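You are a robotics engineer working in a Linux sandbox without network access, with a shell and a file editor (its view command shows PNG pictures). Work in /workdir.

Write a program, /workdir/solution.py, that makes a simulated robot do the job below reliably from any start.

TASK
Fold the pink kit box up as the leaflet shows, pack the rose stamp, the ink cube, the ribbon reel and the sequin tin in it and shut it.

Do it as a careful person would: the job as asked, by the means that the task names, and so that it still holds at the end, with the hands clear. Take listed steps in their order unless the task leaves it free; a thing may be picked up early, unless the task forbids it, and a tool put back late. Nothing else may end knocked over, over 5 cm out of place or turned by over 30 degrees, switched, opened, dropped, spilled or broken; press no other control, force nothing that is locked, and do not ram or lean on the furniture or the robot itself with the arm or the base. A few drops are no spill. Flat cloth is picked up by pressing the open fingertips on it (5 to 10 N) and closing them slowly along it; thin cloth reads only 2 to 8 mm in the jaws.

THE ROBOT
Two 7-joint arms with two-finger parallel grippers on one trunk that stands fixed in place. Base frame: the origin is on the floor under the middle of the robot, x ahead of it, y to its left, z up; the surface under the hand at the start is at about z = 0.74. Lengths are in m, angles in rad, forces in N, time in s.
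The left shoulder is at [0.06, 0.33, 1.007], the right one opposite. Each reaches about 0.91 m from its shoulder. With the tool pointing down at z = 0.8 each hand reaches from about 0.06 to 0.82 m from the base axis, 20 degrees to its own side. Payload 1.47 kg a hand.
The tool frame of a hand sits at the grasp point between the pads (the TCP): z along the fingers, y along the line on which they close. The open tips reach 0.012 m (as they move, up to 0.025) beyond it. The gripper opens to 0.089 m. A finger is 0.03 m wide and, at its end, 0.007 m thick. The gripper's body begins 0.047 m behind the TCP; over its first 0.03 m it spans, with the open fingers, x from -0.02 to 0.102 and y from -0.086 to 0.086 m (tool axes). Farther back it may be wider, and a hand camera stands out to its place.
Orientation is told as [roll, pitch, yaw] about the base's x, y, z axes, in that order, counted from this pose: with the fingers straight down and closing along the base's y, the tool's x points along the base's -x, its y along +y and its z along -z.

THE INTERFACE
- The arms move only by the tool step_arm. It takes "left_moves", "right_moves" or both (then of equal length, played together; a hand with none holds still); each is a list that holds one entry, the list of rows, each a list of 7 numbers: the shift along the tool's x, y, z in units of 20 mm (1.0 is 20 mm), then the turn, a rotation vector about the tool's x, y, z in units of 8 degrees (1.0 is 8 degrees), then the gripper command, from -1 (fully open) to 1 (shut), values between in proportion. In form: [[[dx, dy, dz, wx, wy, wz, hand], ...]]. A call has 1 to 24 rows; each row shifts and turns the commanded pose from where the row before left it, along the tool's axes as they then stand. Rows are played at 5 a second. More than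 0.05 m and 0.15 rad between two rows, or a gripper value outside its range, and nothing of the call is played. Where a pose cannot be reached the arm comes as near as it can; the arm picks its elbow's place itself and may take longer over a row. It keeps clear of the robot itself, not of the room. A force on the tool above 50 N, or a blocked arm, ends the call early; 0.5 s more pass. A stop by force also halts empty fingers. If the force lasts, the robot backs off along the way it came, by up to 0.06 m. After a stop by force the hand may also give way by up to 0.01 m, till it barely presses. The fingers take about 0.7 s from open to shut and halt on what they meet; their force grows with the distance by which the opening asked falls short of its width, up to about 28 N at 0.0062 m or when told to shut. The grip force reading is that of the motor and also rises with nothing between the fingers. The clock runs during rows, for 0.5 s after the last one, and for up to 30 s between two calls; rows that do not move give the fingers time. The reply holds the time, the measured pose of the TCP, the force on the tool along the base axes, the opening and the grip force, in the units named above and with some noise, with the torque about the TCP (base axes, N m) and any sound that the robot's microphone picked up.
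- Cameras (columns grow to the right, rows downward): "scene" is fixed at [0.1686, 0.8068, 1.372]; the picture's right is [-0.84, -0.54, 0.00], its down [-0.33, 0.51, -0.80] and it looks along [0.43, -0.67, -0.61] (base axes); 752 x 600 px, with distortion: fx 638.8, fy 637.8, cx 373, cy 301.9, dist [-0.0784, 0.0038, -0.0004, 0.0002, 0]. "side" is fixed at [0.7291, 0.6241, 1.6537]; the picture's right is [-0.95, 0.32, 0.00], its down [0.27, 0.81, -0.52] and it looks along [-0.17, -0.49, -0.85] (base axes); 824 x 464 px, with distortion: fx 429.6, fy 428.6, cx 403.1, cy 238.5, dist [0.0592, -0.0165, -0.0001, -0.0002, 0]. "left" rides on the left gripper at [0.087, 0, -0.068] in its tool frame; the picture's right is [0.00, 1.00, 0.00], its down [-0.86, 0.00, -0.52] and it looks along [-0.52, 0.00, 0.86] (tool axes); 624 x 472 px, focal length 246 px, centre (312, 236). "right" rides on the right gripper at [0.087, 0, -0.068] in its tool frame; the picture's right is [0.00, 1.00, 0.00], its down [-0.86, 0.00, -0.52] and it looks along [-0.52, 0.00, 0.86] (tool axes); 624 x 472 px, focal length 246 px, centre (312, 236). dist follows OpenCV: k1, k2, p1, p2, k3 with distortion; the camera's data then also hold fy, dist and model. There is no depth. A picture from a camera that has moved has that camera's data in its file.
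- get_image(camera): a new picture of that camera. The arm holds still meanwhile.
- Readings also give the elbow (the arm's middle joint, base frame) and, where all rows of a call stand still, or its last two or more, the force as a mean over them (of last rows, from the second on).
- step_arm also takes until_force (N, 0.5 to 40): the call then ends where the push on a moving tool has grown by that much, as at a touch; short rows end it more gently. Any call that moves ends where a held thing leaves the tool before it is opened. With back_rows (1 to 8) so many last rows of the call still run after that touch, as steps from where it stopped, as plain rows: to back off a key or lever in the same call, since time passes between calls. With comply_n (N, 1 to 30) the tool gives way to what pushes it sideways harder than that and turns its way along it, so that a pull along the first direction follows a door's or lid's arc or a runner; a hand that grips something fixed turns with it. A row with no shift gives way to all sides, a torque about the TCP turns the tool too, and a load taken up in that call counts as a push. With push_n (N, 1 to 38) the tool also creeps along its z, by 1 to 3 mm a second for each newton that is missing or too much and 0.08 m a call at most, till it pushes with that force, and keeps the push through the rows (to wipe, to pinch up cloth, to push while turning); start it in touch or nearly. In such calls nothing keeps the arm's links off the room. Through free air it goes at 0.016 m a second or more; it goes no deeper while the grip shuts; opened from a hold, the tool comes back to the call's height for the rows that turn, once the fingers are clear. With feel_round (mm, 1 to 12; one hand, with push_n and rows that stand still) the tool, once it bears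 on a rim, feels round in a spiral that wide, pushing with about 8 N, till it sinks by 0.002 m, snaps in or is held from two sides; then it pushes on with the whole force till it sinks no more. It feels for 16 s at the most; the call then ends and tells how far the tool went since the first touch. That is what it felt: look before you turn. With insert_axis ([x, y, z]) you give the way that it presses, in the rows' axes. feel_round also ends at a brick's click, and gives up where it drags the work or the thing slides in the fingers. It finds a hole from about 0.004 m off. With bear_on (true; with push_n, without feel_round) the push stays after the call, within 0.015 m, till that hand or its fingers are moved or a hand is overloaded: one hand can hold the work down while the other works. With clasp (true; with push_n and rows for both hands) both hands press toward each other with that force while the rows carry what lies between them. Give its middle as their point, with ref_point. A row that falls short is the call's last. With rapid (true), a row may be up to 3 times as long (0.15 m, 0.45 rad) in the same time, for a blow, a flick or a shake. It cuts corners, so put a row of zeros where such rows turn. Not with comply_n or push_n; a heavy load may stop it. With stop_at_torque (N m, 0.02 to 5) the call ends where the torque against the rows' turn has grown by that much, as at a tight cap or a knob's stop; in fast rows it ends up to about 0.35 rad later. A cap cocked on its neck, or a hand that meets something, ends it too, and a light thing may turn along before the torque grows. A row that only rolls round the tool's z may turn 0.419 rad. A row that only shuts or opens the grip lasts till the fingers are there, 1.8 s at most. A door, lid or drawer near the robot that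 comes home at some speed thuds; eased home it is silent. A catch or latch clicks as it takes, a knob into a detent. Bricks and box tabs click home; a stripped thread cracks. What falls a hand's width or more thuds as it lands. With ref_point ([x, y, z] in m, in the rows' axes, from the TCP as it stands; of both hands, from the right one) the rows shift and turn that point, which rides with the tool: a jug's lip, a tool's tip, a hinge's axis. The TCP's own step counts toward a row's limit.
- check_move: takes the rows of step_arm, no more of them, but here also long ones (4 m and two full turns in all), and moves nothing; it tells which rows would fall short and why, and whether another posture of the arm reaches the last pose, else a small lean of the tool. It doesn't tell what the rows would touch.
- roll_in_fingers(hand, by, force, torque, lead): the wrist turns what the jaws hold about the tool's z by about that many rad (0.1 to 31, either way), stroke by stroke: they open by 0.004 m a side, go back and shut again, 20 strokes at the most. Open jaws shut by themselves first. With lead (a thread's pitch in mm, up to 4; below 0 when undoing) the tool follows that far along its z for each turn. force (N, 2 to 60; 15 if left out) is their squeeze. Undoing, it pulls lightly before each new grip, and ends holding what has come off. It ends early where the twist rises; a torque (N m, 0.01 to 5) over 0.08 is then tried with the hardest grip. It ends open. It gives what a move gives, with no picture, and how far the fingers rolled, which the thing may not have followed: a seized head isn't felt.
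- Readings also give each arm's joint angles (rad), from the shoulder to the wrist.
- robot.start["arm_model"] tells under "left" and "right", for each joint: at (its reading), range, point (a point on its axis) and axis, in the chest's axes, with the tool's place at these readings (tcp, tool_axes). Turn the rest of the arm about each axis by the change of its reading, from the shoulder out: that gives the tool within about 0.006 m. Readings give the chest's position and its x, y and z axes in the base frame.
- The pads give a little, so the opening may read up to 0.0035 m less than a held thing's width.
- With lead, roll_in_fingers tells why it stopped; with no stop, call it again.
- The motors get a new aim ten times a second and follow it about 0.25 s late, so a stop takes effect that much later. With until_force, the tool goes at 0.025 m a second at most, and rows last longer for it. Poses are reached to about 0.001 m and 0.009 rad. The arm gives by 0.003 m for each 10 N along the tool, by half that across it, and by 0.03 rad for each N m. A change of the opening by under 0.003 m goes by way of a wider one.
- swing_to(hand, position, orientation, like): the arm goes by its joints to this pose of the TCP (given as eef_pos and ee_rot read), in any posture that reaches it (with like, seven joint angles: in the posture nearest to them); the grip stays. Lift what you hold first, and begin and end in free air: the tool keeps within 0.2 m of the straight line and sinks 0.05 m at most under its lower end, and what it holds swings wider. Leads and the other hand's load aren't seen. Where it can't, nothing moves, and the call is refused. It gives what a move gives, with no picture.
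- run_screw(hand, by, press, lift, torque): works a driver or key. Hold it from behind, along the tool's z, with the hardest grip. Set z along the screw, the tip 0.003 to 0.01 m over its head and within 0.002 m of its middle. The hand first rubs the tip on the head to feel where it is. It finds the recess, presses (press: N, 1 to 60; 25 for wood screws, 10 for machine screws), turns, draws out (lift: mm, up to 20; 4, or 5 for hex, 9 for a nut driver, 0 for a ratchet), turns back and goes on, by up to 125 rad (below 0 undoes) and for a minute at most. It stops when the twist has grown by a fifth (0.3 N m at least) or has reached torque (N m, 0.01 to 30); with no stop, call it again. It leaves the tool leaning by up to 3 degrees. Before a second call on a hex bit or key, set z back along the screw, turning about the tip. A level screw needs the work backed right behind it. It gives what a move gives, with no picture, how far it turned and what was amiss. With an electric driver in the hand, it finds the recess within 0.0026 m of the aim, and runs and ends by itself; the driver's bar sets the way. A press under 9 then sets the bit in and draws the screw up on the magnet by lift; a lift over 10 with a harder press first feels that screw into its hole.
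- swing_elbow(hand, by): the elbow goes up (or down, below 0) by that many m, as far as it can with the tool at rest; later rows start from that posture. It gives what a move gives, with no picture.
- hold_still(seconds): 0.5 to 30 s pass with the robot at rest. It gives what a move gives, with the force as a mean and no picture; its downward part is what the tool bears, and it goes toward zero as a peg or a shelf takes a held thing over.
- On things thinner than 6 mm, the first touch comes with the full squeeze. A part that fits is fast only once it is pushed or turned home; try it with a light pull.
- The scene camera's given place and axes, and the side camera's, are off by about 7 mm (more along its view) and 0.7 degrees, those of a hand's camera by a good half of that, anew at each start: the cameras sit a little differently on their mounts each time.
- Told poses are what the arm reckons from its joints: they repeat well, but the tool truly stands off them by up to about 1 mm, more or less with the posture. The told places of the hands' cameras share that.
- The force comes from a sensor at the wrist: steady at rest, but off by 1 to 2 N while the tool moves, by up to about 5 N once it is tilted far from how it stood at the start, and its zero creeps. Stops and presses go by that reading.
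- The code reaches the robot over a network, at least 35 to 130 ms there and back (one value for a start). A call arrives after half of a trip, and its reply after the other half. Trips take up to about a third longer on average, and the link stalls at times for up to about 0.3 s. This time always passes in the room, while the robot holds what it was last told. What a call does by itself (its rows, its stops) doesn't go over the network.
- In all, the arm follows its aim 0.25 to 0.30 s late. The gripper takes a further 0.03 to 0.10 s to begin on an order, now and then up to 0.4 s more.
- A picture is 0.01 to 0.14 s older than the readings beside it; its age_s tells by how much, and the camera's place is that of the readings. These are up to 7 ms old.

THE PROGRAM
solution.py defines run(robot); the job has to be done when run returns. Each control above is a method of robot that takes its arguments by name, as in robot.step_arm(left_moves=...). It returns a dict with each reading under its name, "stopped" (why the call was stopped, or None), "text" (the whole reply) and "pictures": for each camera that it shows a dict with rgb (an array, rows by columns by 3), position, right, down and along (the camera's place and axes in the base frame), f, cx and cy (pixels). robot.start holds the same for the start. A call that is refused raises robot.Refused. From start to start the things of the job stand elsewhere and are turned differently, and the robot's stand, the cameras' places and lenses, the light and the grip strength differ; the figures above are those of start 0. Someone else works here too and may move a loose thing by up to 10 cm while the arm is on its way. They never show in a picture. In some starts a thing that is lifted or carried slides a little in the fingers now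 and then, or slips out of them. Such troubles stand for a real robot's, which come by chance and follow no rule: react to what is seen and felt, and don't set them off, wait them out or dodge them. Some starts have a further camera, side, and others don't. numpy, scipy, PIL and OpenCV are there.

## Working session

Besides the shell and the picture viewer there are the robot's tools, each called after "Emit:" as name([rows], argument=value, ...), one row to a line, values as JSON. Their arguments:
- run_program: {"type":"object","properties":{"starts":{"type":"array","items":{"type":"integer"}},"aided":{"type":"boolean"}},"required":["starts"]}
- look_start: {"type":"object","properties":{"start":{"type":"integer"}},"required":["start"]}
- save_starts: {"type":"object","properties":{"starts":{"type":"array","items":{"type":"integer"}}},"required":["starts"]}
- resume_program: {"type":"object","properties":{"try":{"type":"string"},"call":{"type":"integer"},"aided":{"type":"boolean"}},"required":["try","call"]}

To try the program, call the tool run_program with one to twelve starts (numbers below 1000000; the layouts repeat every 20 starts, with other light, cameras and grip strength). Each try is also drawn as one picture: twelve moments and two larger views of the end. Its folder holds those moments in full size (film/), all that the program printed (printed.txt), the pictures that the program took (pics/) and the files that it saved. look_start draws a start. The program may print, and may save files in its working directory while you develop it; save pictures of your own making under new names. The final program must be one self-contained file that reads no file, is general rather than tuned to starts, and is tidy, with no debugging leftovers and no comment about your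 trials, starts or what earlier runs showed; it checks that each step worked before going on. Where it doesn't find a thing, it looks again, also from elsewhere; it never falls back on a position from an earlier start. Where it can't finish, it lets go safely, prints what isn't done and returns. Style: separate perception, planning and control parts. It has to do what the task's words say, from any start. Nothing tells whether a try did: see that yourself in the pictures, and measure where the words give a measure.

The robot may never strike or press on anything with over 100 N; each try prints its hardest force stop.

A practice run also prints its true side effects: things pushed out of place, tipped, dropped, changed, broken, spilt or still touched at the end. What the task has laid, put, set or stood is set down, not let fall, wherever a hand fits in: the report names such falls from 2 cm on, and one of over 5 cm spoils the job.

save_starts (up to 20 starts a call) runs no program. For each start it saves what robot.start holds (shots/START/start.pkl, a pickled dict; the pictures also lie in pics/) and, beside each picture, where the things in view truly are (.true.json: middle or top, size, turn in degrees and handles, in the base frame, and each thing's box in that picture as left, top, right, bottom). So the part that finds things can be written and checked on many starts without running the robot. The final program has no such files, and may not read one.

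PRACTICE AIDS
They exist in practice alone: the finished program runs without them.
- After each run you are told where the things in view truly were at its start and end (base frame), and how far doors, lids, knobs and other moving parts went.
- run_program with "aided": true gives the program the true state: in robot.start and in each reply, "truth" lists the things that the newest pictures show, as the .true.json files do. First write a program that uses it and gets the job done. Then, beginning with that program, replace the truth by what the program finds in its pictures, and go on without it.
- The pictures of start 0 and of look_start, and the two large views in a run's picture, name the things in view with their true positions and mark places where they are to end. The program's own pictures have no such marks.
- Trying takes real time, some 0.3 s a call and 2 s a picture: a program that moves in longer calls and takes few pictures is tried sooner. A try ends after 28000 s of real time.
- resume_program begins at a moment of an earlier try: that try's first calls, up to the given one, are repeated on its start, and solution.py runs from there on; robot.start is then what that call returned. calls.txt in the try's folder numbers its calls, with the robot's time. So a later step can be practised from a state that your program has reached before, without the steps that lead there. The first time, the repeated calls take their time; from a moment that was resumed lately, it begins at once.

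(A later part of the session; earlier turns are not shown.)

```bash
cd /workdir
mkdir -p src; cat > src/a_head.py <<'E'
"""Fold the pink kit box, pack four things in it and shut it.

Lengths are in mm and angles in degrees, except at the robot's interface.
"""
from collections import namedtuple

import cv2
import numpy as np
from scipy import ndimage
from scipy.spatial.transform import Rotation


class Trouble(Exception):
    """A step did not work."""


# =============================================================================
# Geometry
# =============================================================================

X, Y, Z = np.eye(3)


def vec(*values):
    return np.array(values, float)


def unit(v):
    return v / np.linalg.norm(v, axis=-1, keepdims=True)


def cos(angle):
    return np.cos(np.radians(angle))


def sin(angle):
    return np.sin(np.radians(angle))


def wrap(angle, period=360.0):
    return (angle + period / 2) % period - period / 2


def heading(v):
    return np.degrees(np.arctan2(v[1], v[0]))


def turn(axis, angle):
    return cv2.Rodrigues(np.radians(angle) * np.asarray(axis, float))[0]


OPEN = 89.0
FINGER_HALF_WIDTH = 15.0
FINGER_END = 6.5

Pose = namedtuple("Pose", "tcp axes gap")


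def tip_reach(gap):
    """How far the fingertips stand beyond the TCP; they ride on 55 mm links."""
    return np.sqrt(55.0 ** 2 - (gap / 2 - 9.0) ** 2) - 29.9


def hand_axes(camera, lean_x=0.0, lean_y=0.0):
    """Tool axes with the fingers down, the camera to one side and the wrist leant to +x, +y."""
    upright = np.column_stack([camera, np.cross(-Z, camera), -Z])
    return turn(Y, lean_x) @ turn(X, -lean_y) @ upright


def tip_pose(point, axes, gap, offset=(0, 0, 0)):
    """The pose that puts the middle of the fingertips, plus offset, on point."""
    return Pose(np.asarray(point, float) - offset - axes[:, 2] * tip_reach(gap), axes, gap)


def tip_of(pose):
    return pose.tcp + pose.axes[:, 2] * tip_reach(pose.gap)


def shifted(pose, by):
    return pose._replace(tcp=pose.tcp + by)


class Frame:
    """The box's frame: origin on the table under its floor, y to the lid, x away from the robot.

    The blank is symmetric, so with the lid on the robot's right the frame is a mirrored one.
    """

    def __init__(self, origin, yaw, lid_side):
        self.origin, self.yaw, self.lid_side = np.array(origin, float), yaw, lid_side
        self.axes = turn(Z, yaw) @ np.diag([1.0, lid_side, 1.0])

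    def to_base(self, points):
        return np.asarray(points, float) @ self.axes.T + self.origin

    def to_box(self, points):
        return (np.asarray(points, float) - self.origin) @ self.axes

    def pose(self, pose):
        axes = self.axes @ pose.axes @ np.diag([1.0, self.lid_side, 1.0])
        return Pose(self.to_base(pose.tcp), axes, pose.gap)


E
cat > src/d_arms.py <<'E'
# =============================================================================
# Control: the arms
# =============================================================================

TOOL_DOWN = np.diag([-1.0, 1.0, -1.0])
SIDES = {"left": 1, "right": -1}
FAST, SLOW = 35.0, 6.0  # mm a row
ROW_TURN = 7.5  # degrees a row


class Arms:
    """Moves the hands through absolute poses in the base frame."""

    def __init__(self, robot):
        self.robot = robot
        self.reading = robot.start
        self.aim = {hand: self.pose(hand) for hand in SIDES}
        self.clicks = 0

    def pose(self, hand):
        axes = Rotation.from_euler("xyz", self.reading[hand + "_ee_rot"]).as_matrix() @ TOOL_DOWN
        gap = float(np.clip(1000 * self.reading[hand + "_finger_gap"], 0, OPEN))
        return Pose(1000 * np.array(self.reading[hand + "_eef_pos"]), axes, gap)

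    def force(self, hand):
        return np.array(self.reading[hand + "_wrist_force"])

    def _note(self, reading):
        self.reading = reading
        self.clicks += "click" in reading["text"]

    def _rows(self, hand, poses, step):
        rows, last = [], self.aim[hand]
        for pose in poses:
            twist = Rotation.from_matrix(last.axes.T @ pose.axes).as_rotvec(degrees=True)
            shift = pose.tcp - last.tcp
            count = int(np.ceil(max(np.linalg.norm(shift) / step, np.linalg.norm(twist) / ROW_TURN, 1)))
            axes = last.axes
            for gap in np.linspace(last.gap, pose.gap, count + 1)[1:]:
                grip = np.clip(1 - 2 * gap / OPEN, -1, 1)
                rows.append(np.r_[axes.T @ shift / count / 20, twist / count / 8, grip].tolist())
                axes = axes @ turn(twist, 1 / count)
            last = pose
        self.aim[hand] = last
        return rows

    def move(self, hand, poses, step=FAST, settle=0, **options):
        """Go through the poses; returns why the move was stopped, or None."""
        rows = self._rows(hand, list(poses) + [poses[-1]] * settle, step)
        first = len(rows) % 24 or 24
        for chunk in [rows[:first]] + [rows[i:i + 24] for i in range(first, len(rows), 24)]:
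            self._note(self.robot.step_arm(**{hand + "_moves": [chunk]}, **options))
            if self.reading["stopped"]:
                self.aim[hand] = self.pose(hand)._replace(gap=(1 - chunk[-1][6]) * OPEN / 2)
                return self.reading["stopped"]
        return None

    def go(self, hand, poses, step=FAST, settle=0):
        """A move that has to arrive."""
        stopped = self.move(hand, poses, step, settle)
        if stopped:
            raise Trouble(stopped)

    def shift(self, hand, by, step=FAST, settle=0):
        self.go(hand, [shifted(self.aim[hand], by)], step, settle)

    def touch(self, hand, by, force, step=2.0):
        """Shift until the push has grown by force; tells whether it did."""
        return self.move(hand, [shifted(self.aim[hand], by)], step, until_force=force) is not None

    def grip(self, hand, gap):
        self.move(hand, [self.aim[hand]._replace(gap=gap)], settle=2)
        return self.pose(hand).gap

    def bear_down(self, hand, force):
        """Press straight down and keep the push while the other hand works."""
        aim = self.aim[hand]
        self.move(hand, [aim], settle=3, push_n=force, bear_on=True, insert_axis=(aim.axes.T @ -Z).tolist())
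        self.aim[hand] = self.pose(hand)._replace(gap=aim.gap)

    def swing(self, hand, pose):
        """Go through free air into the posture with the elbow up."""
        side = SIDES[hand]
        wrist = pose.tcp - 250 * pose.axes[:, 2] - vec(60, 330 * side, 0)
        inward = -side * heading(wrist)
        roll = wrap(inward + side * heading(pose.axes[:, 0]))
        stretch = (np.linalg.norm(wrist[:2]) - 400) / 200
        like = [np.radians(inward), 0.1 + 0.6 * stretch, 0, 2.1 - 0.8 * stretch, 0, 1.0, np.radians(roll)]
        self._note(self.robot.swing_to(
            hand=hand, position=(pose.tcp / 1000).tolist(), like=[float(q) for q in like],
            orientation=Rotation.from_matrix(pose.axes @ TOOL_DOWN).as_euler("xyz").tolist()))
        if self.reading["stopped"]:
            self.aim[hand] = self.pose(hand)._replace(gap=self.aim[hand].gap)
            raise Trouble(self.reading["stopped"])
        self.aim[hand] = pose._replace(gap=self.aim[hand].gap)


E
cat > src/dbg.py <<'E'
SH={'inner wall':'IW','wall top':'WT','front wall':'FW','back wall':'BW','lid':'LID','lid flap':'FL','left lid wing':'LW','right lid wing':'RW','left side':'LS','right side':'RS','left front ear':'LFE','right front ear':'RFE','left back ear':'LBE','right back ear':'RBE'}
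def tr(r):
    o={};b=''
    for t in r.get('truth',[]):
        if 'now' in t and t['name'][13:] in SH: o[SH[t['name'][13:]]]=t['now']
        if t['name']=='pink kit box': b=f"box {t['centre'][0]*1000:.0f},{t['centre'][1]*1000:.0f},{t['yaw']:.0f}"+(f" tilt{t['tilt']}" if t['tilt'] else '')
    return b+' '+' '.join(f'{k}={o[k]:.0f}' for k in SH.values() if k in o and abs(o[k])>0.9)
def true_frame(r):
    T={t['name']:t for t in r['truth']}; b=T['pink kit box']; yaw=b['yaw']
    ls=1 if abs(yaw)<90 else -1
    return Frame([b['centre'][0]*1000,b['centre'][1]*1000,740.3],wrap(yaw,180),ls)
def f1(v): return ','.join(f'{x:.1f}' for x in v)
def show(J,n,h):
    A=J.arms; p=A.pose(h)
    print(n,f"t{A.reading['t']:.0f} c{NC[0]} tip",f1(J.frame.to_box(tip_of(p))),f'g{p.gap:.0f} F',f1(A.force(h)@J.frame.axes),tr(A.reading))
NC=[0]
def spy(robot):
    class R:
        start=robot.start; Refused=robot.Refused
        def __getattr__(s,k):
            def f(**kw):
                r=getattr(robot,k)(**kw); NC[0]+=1
                for l in r['text'].split('\n'):
                    if not l.startswith(('t:','left_','right_','chest','taken','stops so','hardest')) and 'joints allow' not in l and 'as was asked' not in l and l.strip(): print(f'  [{NC[0]}]',l[:170])
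                return r
            return f
    return R()
E
cat > t1.py <<'E'
Crease = namedtuple("Crease", "point out length")
class Job:
    def __init__(s,robot):
        s.robot=robot; s.arms=Arms(robot); s.look()
        s.L,s.F=('left','right') if s.frame.lid_side>0 else ('right','left')
    def look(s,cam='scene'):
        r=s.robot.get_image(camera=cam)
        try: s.frame=true_frame(r)
        except KeyError: print('no box in truth')
        print('  look',cam,tr(r))
    def out(s,h): return Y if h==s.L else -Y
    def go(s,h,poses,step=FAST,settle=0): s.arms.go(h,[s.frame.pose(p) for p in poses],step,settle)
    def rise(s,h,z=100):
        dz=z-s.frame.to_box(tip_of(s.arms.aim[h]))[2]
        if dz>0:
            a=s.arms.aim[h]; s.arms.go(h,[shifted(a,Z*min(dz,6)),shifted(a,Z*min(dz,14)),shifted(a,Z*dz)])
            s.arms.aim[h]=s.arms.pose(h)._replace(gap=a.gap)
    def reach(s,h,pose,z=100):
        s.rise(h,z); s.go(h,[shifted(pose,Z*(z-tip_of(pose)[2])),shifted(pose,Z*12),pose])
    def park(s,h,y):
        s.rise(h); s.arms.swing(h,s.frame.pose(tip_pose([0,y,170],hand_axes(s.out(h)),OPEN)))
    def hold(s,h,x,y,gap,lean,force):
        o=s.out(h); ax=hand_axes(o,0,lean*o[1])
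        s.reach(h,tip_pose([x,y,7],ax,gap,ax[:,0]*13)); s.arms.bear_down(h,force); show(s,'hold',h)
    def arc(s,c,a,r): return c.point+r*(c.out*cos(a)+Z*sin(a))
    def nail(s,h,c,cam):
        ax=hand_axes(cam,*(8*c.out[:2])); pad=ax[:,1]*np.sign(ax[:,1]@c.out)*OPEN/2
        P=lambda p: tip_pose(p,ax,OPEN,pad)
        s.reach(h,P(s.arc(c,0,c.length+6)+6*Z)); s.look(h)
        s.arms.touch(h,-12*Z,3,1.0); show(s,'table',h)
        z=s.frame.to_box(s.arms.pose(h).tcp)[2]-P(c.point).tcp[2]
        s.go(h,[P(s.arc(c,a,c.length+d)+Z*(z+.1)) for a,d in((0,5),(0,-10),(5,-12),(15,-12),(32,-10))],4,2); show(s,'nail',h)
        s.go(h,[P(s.arc(c,28,c.length+10))]); show(s,'rel',h)
        return z
    def fold(s,h,c,ax,to,z0,r1):
        w=ax[:,1]*np.sign(ax[:,1]@c.out)
        P=lambda p: tip_pose(p,ax,0,-w*FINGER_END)
        s.reach(h,P(s.arc(c,0,c.length+10)+Z*z0),70); show(s,'at',h)
        s.go(h,[P(s.arc(c,0,c.length-3)+Z*z0)],4,2); show(s,'in',h)
        s.go(h,[P(s.arc(c,a,c.length-6)) for a in(10,20,30)],5,2); show(s,'30',h)
        s.go(h,[P(s.arc(c,a,np.interp(a,[40,90],[c.length-6,r1]))) for a in np.linspace(40,to,10)],7,2); show(s,'to',h)
        s.go(h,[P(s.arc(c,a,r)) for a,r in((to-20,r1),(100,r1+5),(60,c.length+15))],12); show(s,'rel',h)
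def run(robot):
    J=Job(spy(robot)); L,F=J.L,J.F
    J.park(L,200); J.park(F,-200)
    J.hold(L,0,55,OPEN,15,12); J.arms.move(L,[shifted(J.arms.aim[L],vec(-22,-60,0))],10,push_n=6); J.rise(L,20); J.look()
    J.hold(L,-35,60,OPEN,15,28)
    z=J.nail(F,Crease(vec(84,-5,0),X,52),-Y)
    J.fold(F,Crease(vec(84,-55,0),X,52),hand_axes(-Y,10,0),143,z+.5,42)
    J.look()
    J.reach(F,tip_pose([-140,-55,80],hand_axes(-Y,-10,0),0))
    J.hold(L,15,60,50,15,20); J.look(F)
    J.fold(F,Crease(vec(-84,-55,0),-X,52),hand_axes(-Y,-20,0),143,-8,42)
    J.look()
E
cat > mk.sh <<'E'
cd /workdir; cat src/a_head.py src/d_arms.py src/dbg.py "$@" > solution.py; python3 -c "import solution"; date
E
sh mk.sh t1.py
```

```text
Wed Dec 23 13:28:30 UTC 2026
```

Emit:
run_program(starts=[0], aided=true)

```text
start 0: the program ran to its end; ended at 73 s after 35 calls; force stops 0; side effects: kit box is still touched; picture: runs/009_start0/film.png
truly, at the start (base frame, m): pink kit box middle [0.524, 0.054, 0.741], turned -1.0 degrees; rose stamp middle [0.633, -0.256, 0.751], turned -27.0 degrees; pink kit box inside top [0.524, 0.055, 0.743], turned -1.0 degrees; ink cube middle [0.712, 0.473, 0.75], turned -23.0 degrees; ribbon reel middle [0.706, -0.349, 0.75], turned 157.0 degrees; sequin tin middle [0.699, 0.368, 0.751], turned -4.0 degrees; pink kit box inner wall middle [0.521, -0.118, 0.741], turned to -0.0 degrees (shut 90.0, open 0.0); pink kit box left front ear middle [0.412, -0.059, 0.741], turned to -0.0 degrees (shut 90.0, open 0.0); pink kit box left back ear middle [0.416, 0.17, 0.741], turned to 0.0 degrees (shut 90.0, open 0.0); pink kit box wall top middle [0.521, -0.09, 0.741], turned to -0.0 degrees (shut 90.0, open 0.0); pink kit box left lid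 wing middle [0.428, 0.283, 0.741], turned to 0.0 degrees (shut 90.0, open 0.0); pink kit box front wall middle [0.522, -0.061, 0.741], turned to -0.0 degrees (shut 90.0, open 0.0); pink kit box back wall middle [0.526, 0.168, 0.741], turned to -0.0 degrees (shut 90.0, open 0.0); pink kit box lid middle [0.527, 0.278, 0.741], turned to 0.0 degrees (shut 90.0, open 0.0); pink kit box left side middle [0.414, 0.056, 0.741], turned to -0.0 degrees (shut 90.0, open 0.0); pink kit box right front ear middle [0.631, -0.063, 0.741], turned to -0.0 degrees (shut 90.0, open 0.0)
truly, at the end (base frame, m): pink kit box middle [0.522, 0.023, 0.741], turned -1.0 degrees; rose stamp middle [0.633, -0.256, 0.751], turned -27.0 degrees; pink kit box inside top [0.522, 0.024, 0.743], turned -1.0 degrees; ink cube middle [0.712, 0.473, 0.75], turned -23.0 degrees; ribbon reel middle [0.706, -0.349, 0.75], turned 157.0 degrees; sequin tin middle [0.699, 0.368, 0.751], turned -4.0 degrees; pink kit box back wall middle [0.524, 0.137, 0.742], turned to 0.2 degrees (shut 90.0, open 0.0); pink kit box right side middle [0.615, 0.021, 0.766], turned to 69.6 degrees (shut 90.0, open 0.0); pink kit box left side middle [0.412, 0.025, 0.742], turned to 0.8 degrees (shut 90.0, open 0.0); pink kit box right back ear middle [0.618, 0.135, 0.765], turned to -1.3 degrees (shut 90.0, open 0.0); pink kit box left front ear middle [0.41, -0.09, 0.742], turned to -0.0 degrees (shut 90.0, open 0.0); pink kit box left back ear middle [0.415, 0.139, 0.742], turned to 0.2 degrees (shut 90.0, open 0.0); pink kit box front wall middle [0.519, -0.092, 0.742], turned to 0.0 degrees (shut 90.0, open 0.0); pink kit box lid middle [0.526, 0.247, 0.742], turned to -0.2 degrees (shut 90.0, open 0.0); pink kit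 box wall top middle [0.518, -0.121, 0.742], turned to -0.0 degrees (shut 90.0, open 0.0); pink kit box right front ear middle [0.613, -0.094, 0.765], turned to -1.3 degrees (shut 90.0, open 0.0)
truly, parts that move: pink kit box inner wall turns from 90 (shut) to 0 (open) degrees: -0 at the start, -0 to -0 on the way, -0 at the end; pink kit box left front ear turns from 90 (shut) to 0 (open) degrees: -0 at the start, -0 to -0 on the way, -0 at the end; pink kit box left back ear turns from 90 (shut) to 0 (open) degrees: 0 at the start, 0 to 0.2 on the way, 0.2 at the end; pink kit box wall top turns from 90 (shut) to 0 (open) degrees: -0 at the start, -0 to -0 on the way, -0 at the end; pink kit box left lid wing turns from 90 (shut) to 0 (open) degrees: 0 at the start, 0 to 0 on the way, 0 at the end; pink kit box front wall turns from 90 (shut) to 0 (open) degrees: -0 at the start, -0 to 0.1 on the way, 0 at the end; pink kit box back wall turns from 90 (shut) to 0 (open) degrees: -0 at the start, -0 to 0.3 on the way, 0.2 at the end; pink kit box lid turns from 90 (shut) to 0 (open) degrees: 0 at the start, -0.3 to 0 on the way, -0.2 at the end
  look scene box 524,54,-1 
hold t15 c5 tip 0.2,42.1,6.4 g89 F -3.7,0.8,12.5 box 524,54,-1 
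  look scene box 518,25,-1 
hold t23 c11 tip -32.9,46.9,6.0 g89 F -7.5,3.7,27.1 box 518,25,-1 
  look right box 519,25,-1 
table t28 c14 tip 96.6,-4.9,6.6 g89 F -0.2,-0.2,0.6 box 519,25,-1 
nail t32 c15 tip 81.3,-9.0,30.7 g89 F 9.6,-1.6,0.1 box 517,23,-2 RS=29
rel t33 c16 tip 95.5,-5.5,34.2 g89 F 0.0,-0.2,0.3 box 517,23,-2 RS=9
at t38 c18 tip 152.2,-54.4,1.6 g0 F 0.1,-0.2,0.5 box 518,23,-2 RS=9
in t39 c19 tip 139.2,-55.2,0.4 g0 F 0.4,0.0,0.4 box 518,23,-2 RS=8
30 t42 c20 tip 130.9,-55.0,21.2 g0 F 3.3,0.3,-3.0 box 518,23,-2 RS=32
to t46 c21 tip 59.2,-54.2,28.7 g0 F 3.0,-0.0,5.1 box 518,23,-2 RS=135 RFE=-1 RBE=-1
rel t49 c22 tip 123.0,-54.6,57.4 g0 F 0.1,0.4,0.3 box 518,23,-2 RS=70 RFE=-1 RBE=-1
  look scene box 518,23,-2 RS=70 RFE=-1 RBE=-1
hold t58 c28 tip 16.9,47.5,6.3 g52 F -5.8,2.9,19.9 box 518,23,-2 RS=70 RFE=-1 RBE=-1
  look right box 518,23,-2 RS=70 RFE=-1 RBE=-1
at t62 c30 tip -152.1,-55.5,-9.6 g0 F 0.2,0.0,-0.1 box 519,23,-2 RS=70 RFE=-1 RBE=-1
in t63 c31 tip -141.2,-55.7,-10.0 g0 F -4.0,-1.5,0.6 box 521,23,-1 RS=70 RFE=-1 RBE=-1
30 t66 c32 tip -130.0,-54.3,21.9 g0 F -0.2,0.2,0.2 box 522,23,-1 RS=70 RFE=-1 RBE=-1
to t71 c33 tip -56.5,-55.4,23.1 g0 F 0.1,0.2,0.1 box 522,23,-1 RS=70 RBE=-1
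rel t73 c34 tip -123.5,-55.0,55.6 g0 F 0.3,0.2,0.3 box 522,23,-1 RS=70 RFE=-1 RBE=-1
  look scene box 522,23,-1 RS=70 RFE=-1 RBE=-1
```

```bash
cd /workdir; python3 - <<'E'
s=open('t1.py').read()
open('tj.py','w').write(s[:s.index('def run')])
E
cat > t2.py <<'E'
def run(robot):
    J=Job(spy(robot)); L,F=J.L,J.F; A=J.arms
    J.park(L,200)
    for lean,f,mode in((0,10,'push'),(0,10,'pos'),(15,10,'push'),(0,4,'push')):
        ax=hand_axes(Y,0,lean)
        J.reach(L,tip_pose([0,70,7],ax,OPEN,ax[:,0]*13)); A.move(L,[A.aim[L]],settle=3,push_n=f); show(J,f'{lean} {f} {mode}',L)
        o=dict(push_n=f) if mode=='push' else {}
        A.move(L,[shifted(A.aim[L],vec(0,-30,0))],6,**o); show(J,'y',L)
        A.move(L,[shifted(A.aim[L],vec(20,0,0))],6,**o); show(J,'x',L)
        a=A.aim[L]; A.move(L,[a._replace(axes=turn(Z,-10)@a.axes)],6,**o); show(J,'r',L)
        A.move(L,[shifted(a,vec(-20,30,0))],15,**o); show(J,'back',L)
        A.aim[L]=A.pose(L)._replace(gap=OPEN)
        J.rise(L,30)
E
sh mk.sh tj.py t2.py
```

```text
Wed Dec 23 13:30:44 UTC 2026
```

Emit:
run_program(starts=[0], aided=true)

```text
start 0: the program crashed; ended at 37 s after 25 calls; force stops 0; side effects: kit box is still touched; picture: runs/010_start0/film.png
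truly, at the start (base frame, m): pink kit box middle [0.524, 0.054, 0.741], turned -1.0 degrees; rose stamp middle [0.633, -0.256, 0.751], turned -27.0 degrees; pink kit box inside top [0.524, 0.055, 0.743], turned -1.0 degrees; ink cube middle [0.712, 0.473, 0.75], turned -23.0 degrees; ribbon reel middle [0.706, -0.349, 0.75], turned 157.0 degrees; sequin tin middle [0.699, 0.368, 0.751], turned -4.0 degrees; pink kit box inner wall middle [0.521, -0.118, 0.741], turned to -0.0 degrees (shut 90.0, open 0.0); pink kit box left front ear middle [0.412, -0.059, 0.741], turned to -0.0 degrees (shut 90.0, open 0.0); pink kit box left back ear middle [0.416, 0.17, 0.741], turned to 0.0 degrees (shut 90.0, open 0.0); pink kit box wall top middle [0.521, -0.09, 0.741], turned to -0.0 degrees (shut 90.0, open 0.0); pink kit box left lid wing middle [0.428, 0.283, 0.741], turned to 0.0 degrees (shut 90.0, open 0.0); pink kit box front wall middle [0.522, -0.061, 0.741], turned to -0.0 degrees (shut 90.0, open 0.0); pink kit box back wall middle [0.526, 0.168, 0.741], turned to -0.0 degrees (shut 90.0, open 0.0); pink kit box lid middle [0.527, 0.278, 0.741], turned to 0.0 degrees (shut 90.0, open 0.0); pink kit box left side middle [0.414, 0.056, 0.741], turned to -0.0 degrees (shut 90.0, open 0.0); pink kit box right front ear middle [0.631, -0.063, 0.741], turned to -0.0 degrees (shut 90.0, open 0.0)
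truly, at the end (base frame, m): pink kit box middle [0.551, 0.044, 0.741], turned 9.0 degrees; rose stamp middle [0.633, -0.256, 0.751], turned -27.0 degrees; pink kit box inside top [0.551, 0.046, 0.743], turned 9.0 degrees; ink cube middle [0.712, 0.473, 0.75], turned -23.0 degrees; ribbon reel middle [0.706, -0.349, 0.75], turned 157.0 degrees; sequin tin middle [0.699, 0.368, 0.751], turned -4.0 degrees; pink kit box back wall middle [0.533, 0.157, 0.741], turned to 0.0 degrees (shut 90.0, open 0.0); pink kit box left back ear middle [0.425, 0.139, 0.742], turned to 0.4 degrees (shut 90.0, open 0.0); pink kit box left side middle [0.443, 0.026, 0.742], turned to 0.4 degrees (shut 90.0, open 0.0); pink kit box right back ear middle [0.641, 0.175, 0.742], turned to 0.3 degrees (shut 90.0, open 0.0); pink kit box right side middle [0.66, 0.062, 0.742], turned to 0.4 degrees (shut 90.0, open 0.0); pink kit box lid middle [0.515, 0.265, 0.742], turned to -0.0 degrees (shut 90.0, open 0.0); pink kit box left lid wing middle [0.416, 0.253, 0.742], turned to 0.0 degrees (shut 90.0, open 0.0); pink kit box front wall middle [0.57, -0.069, 0.742], turned to 0.0 degrees (shut 90.0, open 0.0); pink kit box right lid wing middle [0.613, 0.285, 0.742], turned to 0.1 degrees (shut 90.0, open 0.0); pink kit box left front ear middle [0.462, -0.087, 0.742], turned to -0.0 degrees (shut 90.0, open 0.0)
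truly, parts that move: pink kit box inner wall turns from 90 (shut) to 0 (open) degrees: -0 at the start, -0 to -0 on the way, -0 at the end; pink kit box left front ear turns from 90 (shut) to 0 (open) degrees: -0 at the start, -0 to -0 on the way, -0 at the end; pink kit box left back ear turns from 90 (shut) to 0 (open) degrees: 0 at the start, 0 to 0.4 on the way, 0.4 at the end; pink kit box wall top turns from 90 (shut) to 0 (open) degrees: -0 at the start, -0 to -0 on the way, 0 at the end; pink kit box left lid wing turns from 90 (shut) to 0 (open) degrees: 0 at the start, 0 to 0 on the way, 0 at the end; pink kit box front wall turns from 90 (shut) to 0 (open) degrees: -0 at the start, -0 to 0.1 on the way, 0 at the end; pink kit box back wall turns from 90 (shut) to 0 (open) degrees: -0 at the start, -0 to 0.1 on the way, 0 at the end; pink kit box lid turns from 90 (shut) to 0 (open) degrees: 0 at the start, -0.1 to 0 on the way, -0 at the end
  look scene box 524,54,-1 
0 10 push t9 c4 tip 0.8,56.8,2.7 g89 F -3.4,2.0,11.1 box 524,53,-1 
y t11 c5 tip 2.8,28.5,2.4 g89 F 0.4,4.0,9.3 box 526,30,-1 
x t12 c6 tip 19.8,25.4,2.5 g89 F -3.4,0.2,9.3 box 538,27,-1 
r t13 c7 tip 21.5,24.4,2.4 g89 F -1.5,-1.7,9.0 box 539,28,-1 
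back t14 c8 tip 2.5,52.8,2.2 g89 F 1.5,-2.9,7.6 box 533,49,2 
0 10 pos t20 c12 tip 0.8,56.3,2.9 g89 F -2.5,2.6,10.9 box 532,50,2 
y t21 c13 tip 3.3,28.3,2.0 g89 F 0.5,4.3,8.0 box 534,25,2 
x t23 c14 tip 19.4,23.9,2.2 g89 F -4.6,-0.1,11.5 box 546,22,2 
r t24 c15 tip 21.9,23.8,2.4 g89 F -1.4,-1.5,9.7 box 546,23,2 
back t25 c16 tip 2.3,53.1,2.3 g89 F 1.2,-1.9,7.4 box 540,45,5 
15 10 push t31 c20 tip 1.3,56.3,6.4 g89 F -1.0,2.4,9.5 box 540,45,5 
y t32 c21 tip 1.2,26.4,6.5 g89 F 0.8,2.5,5.2 box 542,20,6 
x t34 c22 tip 19.7,23.6,6.4 g89 F -3.0,-0.8,8.6 box 556,17,6 
r t35 c23 tip 19.8,22.2,6.3 g89 F -1.5,-2.0,10.6 box 556,19,5 
back t36 c24 tip 3.5,49.0,5.3 g89 F 2.2,-4.0,10.9 box 552,43,9 
  [25] stopped in row 3 (left hand): the held thing left the tool; the commanded pose is now the measured one
Traceback (most recent call last):
  File "solution.py", line 282, in run
    J.rise(L,30)
    ~~~~~~^^^^^^
  File "solution.py", line 243, in rise
    a=s.arms.aim[h]; s.arms.go(h,[shifted(a,Z*min(dz,6)),shifted(a,Z*min(dz,14)),shifted(a,Z*dz)])
                     ~~~~~~~~~^^^^^^^^^^^^^^^^^^^^^^^^^^^^^^^^^^^^^^^^^^^^^^^^^^^^^^^^^^^^^^^^^^^^
  File "solution.py", line 165, in go
    raise Trouble(stopped)
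<run_path>.Trouble: stopped in row 3 (left hand): the held thing left the tool; the commanded pose is now the measured one
```

```bash
cd /workdir
python3 - <<'E'
s=open('src/d_arms.py').read()
a=s.index('    def _rows'); b=s.index('    def go(')
s=s[:a]+'''    def _rows(self, hand, path):
        """The rows that lead from the hand's aim through a path of near poses."""
        rows = []
        for last, pose in zip([self.aim[hand]] + path, path):
            twist = Rotation.from_matrix(last.axes.T @ pose.axes).as_rotvec(degrees=True)
            grip = np.clip(1 - 2 * pose.gap / OPEN, -1, 1)
            rows.append(np.r_[last.axes.T @ (pose.tcp - last.tcp) / 20, twist / 8, grip].tolist())
        return rows

    def play(self, paths, carrying=False, **options):
        """Play equally long paths, one for each hand; returns why it was stopped, or None."""
        total, done = len(next(iter(paths.values()))), 0
        while done < total:
            count = (total - done) % 24 or 24
            moves = {hand + "_moves": [self._rows(hand, path[done:done + count])] for hand, path in paths.items()}
            self._note(self.robot.step_arm(**moves, **options))
            stopped = self.reading["stopped"]
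            row = re.search(r"row (\\d+)", stopped or "")
            done += int(np.clip(int(row[1]), 1, count)) if row else count
            for hand, path in paths.items():
                self.aim[hand] = self.pose(hand)._replace(gap=path[done - 1].gap) if stopped else path[done - 1]
            if stopped and (carrying or "left the tool" not in stopped):
                return stopped
        return None

    def move(self, hand, poses, step=FAST, settle=0, **options):
        """Go through the poses and rest for some rows; returns why it was stopped, or None."""
        return self.play({hand: subdivide(self.aim[hand], poses, step) + [poses[-1]] * settle}, **options)

'''+s[b:]
s=s.replace('''class Arms:''','''def subdivide(start, poses, step):
    """The poses, with enough others between them for each to be one row from the last."""
    path = []
    for a, b in zip([start] + list(poses), poses):
        twist = Rotation.from_matrix(a.axes.T @ b.axes).as_rotvec(degrees=True)
        count = np.ceil(max(np.linalg.norm(b.tcp - a.tcp) / step, np.linalg.norm(twist) / ROW_TURN, 1))
        path += [Pose(a.tcp + t * (b.tcp - a.tcp), a.axes @ turn(twist, t), a.gap + t * (b.gap - a.gap))
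                 for t in np.arange(1, count + 1) / count]
    return path


class Arms:''')
open('src/d_arms.py','w').write(s)
s=open('src/a_head.py').read().replace('from collections','import re\nfrom collections');open('src/a_head.py','w').write(s)
s=open('tj.py').read()
s=s.replace("; show(s,'table',h)","").replace("; show(s,'at',h)","").replace("; show(s,'in',h)","").replace("; show(s,'30',h)","").replace("print('  look',cam,tr(r))","")
s+='''    def side(s,sx):
        s.hold(s.L,-22*sx,60,OPEN,15,28)
        z=s.nail(s.F,Crease(vec(84*sx,-10,0),X*sx,52),-Y)
        s.fold(s.F,Crease(vec(84*sx,-60,0),X*sx,52),hand_axes(-Y,10*sx,0),148,z+.5,42)
        s.rise(s.F)
    def ear(s,h,sx):
        o=s.out(h); ax=hand_axes(o,18*sx,0); up=-ax[:,2]; n=np.cross(up,Y)*sx
        hinge=vec(84*sx,0,1.5)+86*o+17*up
        P=lambda a,r=40: tip_pose(hinge+r*(o*cos(a)+n*sin(a)),ax,0)
        s.reach(h,P(-35,44))
        s.go(h,[P(a) for a in np.linspace(-20,150,12)],12,1); show(s,'ear',h)
        s.go(h,[P(140,50),P(120,55)],12); s.rise(h,90); show(s,'rel',h)
    def front(s):
        F=s.F
        s.hold(s.L,0,38,60,22,25)
        c=Crease(vec(0,-89,0),-Y,107)
        z=s.nail(F,c,X)
        ax=hand_axes(X,0,-12); P=lambda p,ax: tip_pose(p,ax,0,-ax[:,1]*FINGER_END)
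        s.reach(F,P(s.arc(c,0,117)+Z*(z+.5),ax),70)
        s.go(F,[P(s.arc(c,0,103)+Z*(z+.5),ax)],4); show(s,'in',F)
        s.go(F,[P(s.arc(c,a,np.interp(a,[0,30,90],[101,98,93])),hand_axes(X,0,-np.interp(a,[0,30],[12,30]))) for a in np.linspace(8,90,11)],14,1); show(s,'up',F)
        def roll(phi,lean,yo):
            ax=hand_axes(X,0,-lean); w=-ax[:,1]
            p=vec(0,-89+7*sin(phi/2),52.5+7*cos(phi/2))+33*vec(0,sin(phi),cos(phi))+3.5*vec(0,-cos(phi),sin(phi))
            gap=np.clip((p[1]-yo)/cos(lean)-3.2,0,OPEN)
            return tip_pose(p,ax,gap,w*(gap/2+3.2))
        for a in((20,30,-100),(45,30,-100),(70,30,-97),(90,30,-94),(105,26,-91),(120,22,-90),(135,17,-90),(150,10,-90),(165,4,-90),(180,0,-90)):
            s.go(F,[roll(*a)],6,2); show(s,f'roll{a[0]}',F)
        s.arms.grip(F,0); show(s,'shut',F)
        s.arms.grip(F,30); show(s,'open',F); s.rise(F)
'''
open('tj.py','w').write(s)
E
cat > t2.py <<'E'
def run(robot):
    J=Job(spy(robot)); L,F=J.L,J.F; A=J.arms
    J.park(L,200); J.park(F,-200)
    J.side(1); J.side(-1); J.look('side')
    J.ear(F,-1); J.ear(F,1)
    J.rise(L); J.hold(F,0,-150,OPEN,10,25); J.look(L)
    J.ear(L,1); J.ear(L,-1); J.rise(F); J.look('side')
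    J.front(); J.look(F); J.look(L)
E
sh mk.sh tj.py t2.py
```

```text
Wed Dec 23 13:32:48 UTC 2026
```

Emit:
run_program(starts=[7], aided=true)

```text
start 7: the program ran to its end; ended at 162 s after 86 calls; force stops 0; side effects: kit box is still touched; picture: runs/011_start7/film.png
truly, at the start (base frame, m): pink kit box middle [0.613, -0.076, 0.741], turned -2.0 degrees; rose stamp middle [0.725, -0.317, 0.751], turned -8.0 degrees; pink kit box inside top [0.613, -0.074, 0.743], turned -2.0 degrees; ink cube middle [0.508, 0.27, 0.75], turned -64.0 degrees; ribbon reel middle [0.803, -0.329, 0.75], turned -83.0 degrees; sequin tin middle [0.756, 0.303, 0.751], turned 128.0 degrees; pink kit box left front ear middle [0.499, -0.186, 0.741], turned to -0.0 degrees (shut 90.0, open 0.0); pink kit box left side middle [0.503, -0.071, 0.741], turned to 0.0 degrees (shut 90.0, open 0.0); pink kit box left lid wing middle [0.523, 0.156, 0.741], turned to 0.0 degrees (shut 90.0, open 0.0); pink kit box left back ear middle [0.508, 0.043, 0.741], turned to 0.0 degrees (shut 90.0, open 0.0); pink kit box front wall middle [0.608, -0.191, 0.741], turned to -0.0 degrees (shut 90.0, open 0.0); pink kit box wall top middle [0.607, -0.22, 0.741], turned to -0.0 degrees (shut 90.0, open 0.0); pink kit box inner wall middle [0.606, -0.248, 0.741], turned to -0.0 degrees (shut 90.0, open 0.0); pink kit box lid middle [0.622, 0.148, 0.741], turned to 0.0 degrees (shut 90.0, open 0.0); pink kit box back wall middle [0.618, 0.039, 0.741], turned to -0.0 degrees (shut 90.0, open 0.0); pink kit box lid flap middle [0.627, 0.253, 0.741], turned to 0.0 degrees (shut 90.0, open 0.0)
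truly, at the end (base frame, m): pink kit box middle [0.625, -0.079, 0.741], turned -2.0 degrees; rose stamp middle [0.725, -0.317, 0.751], turned -8.0 degrees; pink kit box inside top [0.625, -0.077, 0.743], turned -2.0 degrees; ink cube middle [0.508, 0.27, 0.75], turned -64.0 degrees; ribbon reel middle [0.803, -0.329, 0.75], turned -83.0 degrees; sequin tin middle [0.756, 0.303, 0.751], turned 128.0 degrees; pink kit box back wall middle [0.629, 0.036, 0.741], turned to 0.1 degrees (shut 90.0, open 0.0); pink kit box right side middle [0.735, -0.082, 0.742], turned to 0.1 degrees (shut 90.0, open 0.0); pink kit box left side middle [0.516, -0.075, 0.742], turned to 0.1 degrees (shut 90.0, open 0.0); pink kit box front wall middle [0.622, -0.194, 0.742], turned to 0.0 degrees (shut 90.0, open 0.0); pink kit box wall top middle [0.621, -0.222, 0.742], turned to 3.6 degrees (shut 90.0, open 0.0); pink kit box right back ear middle [0.738, 0.032, 0.742], turned to 0.1 degrees (shut 90.0, open 0.0); pink kit box left back ear middle [0.52, 0.039, 0.742], turned to 0.2 degrees (shut 90.0, open 0.0); pink kit box inner wall middle [0.62, -0.251, 0.743], turned to -1.6 degrees (shut 90.0, open 0.0); pink kit box left front ear middle [0.512, -0.19, 0.742], turned to -0.0 degrees (shut 90.0, open 0.0); pink kit box right front ear middle [0.731, -0.197, 0.742], turned to 0.1 degrees (shut 90.0, open 0.0)
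truly, parts that move: pink kit box left front ear turns from 90 (shut) to 0 (open) degrees: -0 at the start, -0 to -0 on the way, -0 at the end; pink kit box left side turns from 90 (shut) to 0 (open) degrees: 0 at the start, 0 to 0.1 on the way, 0.1 at the end; pink kit box left lid wing turns from 90 (shut) to 0 (open) degrees: 0 at the start, 0 to 0 on the way, 0 at the end; pink kit box left back ear turns from 90 (shut) to 0 (open) degrees: 0 at the start, 0 to 0.2 on the way, 0.2 at the end; pink kit box front wall turns from 90 (shut) to 0 (open) degrees: -0 at the start, -0.1 to 14 on the way, 0 at the end; pink kit box wall top turns from 90 (shut) to 0 (open) degrees: -0 at the start, -0.6 to 19.4 on the way, 3.6 at the end; pink kit box inner wall turns from 90 (shut) to 0 (open) degrees: -0 at the start, -1.6 to 14.4 on the way, -1.6 at the end; pink kit box lid turns from 90 (shut) to 0 (open) degrees: 0 at the start, -0.2 to 0 on the way, 0 at the end
,-2 
nail t59 c25 tip -74.6,-10.1,29.3 g89 F 0.1,0.2,-0.5 box 625,-80,-2 
rel t60 c26 tip -93.7,-10.3,35.0 g89 F -0.2,0.3,-0.3 box 625,-80,-2 
to t72 c31 tip -54.8,-60.1,21.4 g0 F -0.1,0.1,-0.2 box 625,-80,-2 
rel t75 c32 tip -123.1,-59.3,57.4 g0 F -0.2,-0.1,-0.6 box 625,-80,-2 
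ear t81 c36 tip -69.6,-51.1,24.3 g0 F 0.0,0.0,-0.2 box 625,-80,-2 
rel t84 c38 tip -44.1,-58.0,89.7 g0 F 0.1,-0.2,-0.5 box 625,-80,-2 
  [40] right hand out of reach, approached as far as the arm can: row 5 (row 5: the arm is stretched; short by 0.004 m and 0.017 rad)
ear t91 c41 tip 39.1,-39.1,109.2 g0 F 0.0,0.0,-0.4 box 625,-80,-2 
rel t94 c43 tip 4.3,-46.6,170.8 g0 F 0.0,-0.3,-0.7 box 625,-80,-2 
hold t100 c46 tip 2.4,-137.7,4.7 g89 F -8.5,-2.4,23.4 box 623,-78,-2 
  [49] left hand out of reach, approached as far as the arm can: row 2 (row 2: the arm is stretched; short by 0.015 m and 0.052 rad)
ear t106 c50 tip 7.8,4.9,109.1 g0 F -0.3,0.3,-0.3 box 623,-78,-2 
rel t109 c52 tip -30.2,21.7,167.6 g0 F 0.1,-0.3,-0.1 box 624,-78,-2 
ear t114 c54 tip -70.4,50.6,23.6 g0 F 0.1,-0.3,0.0 box 624,-78,-2 
rel t117 c56 tip -44.1,57.6,89.4 g0 F 0.1,0.0,0.2 box 624,-78,-2 
hold t124 c61 tip 2.4,25.6,7.8 g62 F -5.4,3.8,21.0 box 624,-78,-2 
nail t137 c66 tip 0.7,-132.6,58.7 g89 F -0.0,-5.4,1.1 box 625,-78,-2 IW=14 WT=19 FW=14
rel t138 c67 tip -1.4,-147.7,60.4 g89 F 0.1,0.5,-0.1 box 625,-78,-2 IW=-2 WT=3
in t142 c70 tip 0.1,-201.4,0.9 g0 F -0.7,-4.1,2.3 box 625,-78,-2 IW=-2 WT=3
up t145 c71 tip -0.1,-94.5,90.4 g0 F 0.1,0.2,-0.2 box 625,-79,-2 IW=-2 WT=4
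roll20 t146 c72 tip 0.3,-91.4,84.9 g20 F -0.0,0.2,0.2 box 625,-79,-2 IW=-2 WT=4
roll45 t147 c73 tip -0.2,-83.9,74.2 g36 F 0.1,0.2,0.2 box 625,-79,-2 IW=-2 WT=4
roll70 t149 c74 tip 0.3,-77.3,59.3 g45 F -0.0,0.2,0.1 box 625,-79,-2 IW=-2 WT=4
roll90 t151 c75 tip 0.1,-73.7,47.0 g45 F -0.1,0.3,0.3 box 625,-79,-2 IW=-2 WT=4
roll105 t152 c76 tip 0.4,-72.5,40.8 g42 F 0.2,0.4,0.1 box 625,-79,-2 IW=-2 WT=4
roll120 t153 c77 tip 0.1,-73.0,34.3 g38 F -0.3,0.3,-0.1 box 625,-79,-2 IW=-2 WT=4
roll135 t154 c78 tip 0.4,-75.3,28.6 g32 F -0.0,0.2,0.1 box 625,-79,-2 IW=-2 WT=4
roll150 t156 c79 tip 0.5,-77.8,24.7 g24 F -0.1,0.1,-0.2 box 625,-79,-2 IW=-2 WT=4
roll165 t157 c80 tip 0.2,-81.3,21.4 g16 F -0.2,-0.0,0.0 box 625,-79,-2 IW=-2 WT=4
roll180 t158 c81 tip 0.0,-85.3,19.2 g9 F 0.1,0.2,0.1 box 625,-79,-2 IW=-2 WT=4
shut t159 c82 tip -0.4,-85.3,20.1 g0 F 0.0,0.0,0.0 box 625,-79,-2 IW=-2 WT=4
open t161 c83 tip 0.1,-85.7,19.1 g30 F 0.0,-0.1,0.0 box 625,-79,-2 IW=-2 WT=4
```

```bash
cd /workdir; head -8 runs/011_start7/printed.txt
```

```text
hold t15 c5 tip -19.5,46.1,5.9 g89 F -7.9,4.7,23.8 box 615,-77,-2 
  [6] right hand out of reach, approached as far as the arm can: row 7 (row 7: the arm is stretched; short by 0.011 m and 0.017 rad)
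  [9] right hand out of reach, approached as far as the arm can: row 9 (row 9: the arm is stretched; short by 0.005 m and 0.0 rad)
  [10] right hand out of reach, approached as far as the arm can: row 5 (row 5: the arm is stretched; short by 0.005 m and 0.0 rad)
nail t25 c10 tip 86.4,-21.1,137.5 g89 F -0.4,0.1,0.1 box 616,-78,-2 
  [11] right hand out of reach, approached as far as the arm can: row 3 (row 3: the arm is stretched; short by 0.027 m and 0.0 rad)
rel t26 c11 tip 97.2,-21.7,85.7 g89 F -0.2,-0.0,-0.1 box 616,-78,-2 
  [13] right hand out of reach, approached as far as the arm can: row 1 (row 1: the arm is stretched; short by 0.028 m and 0.035 rad)
```

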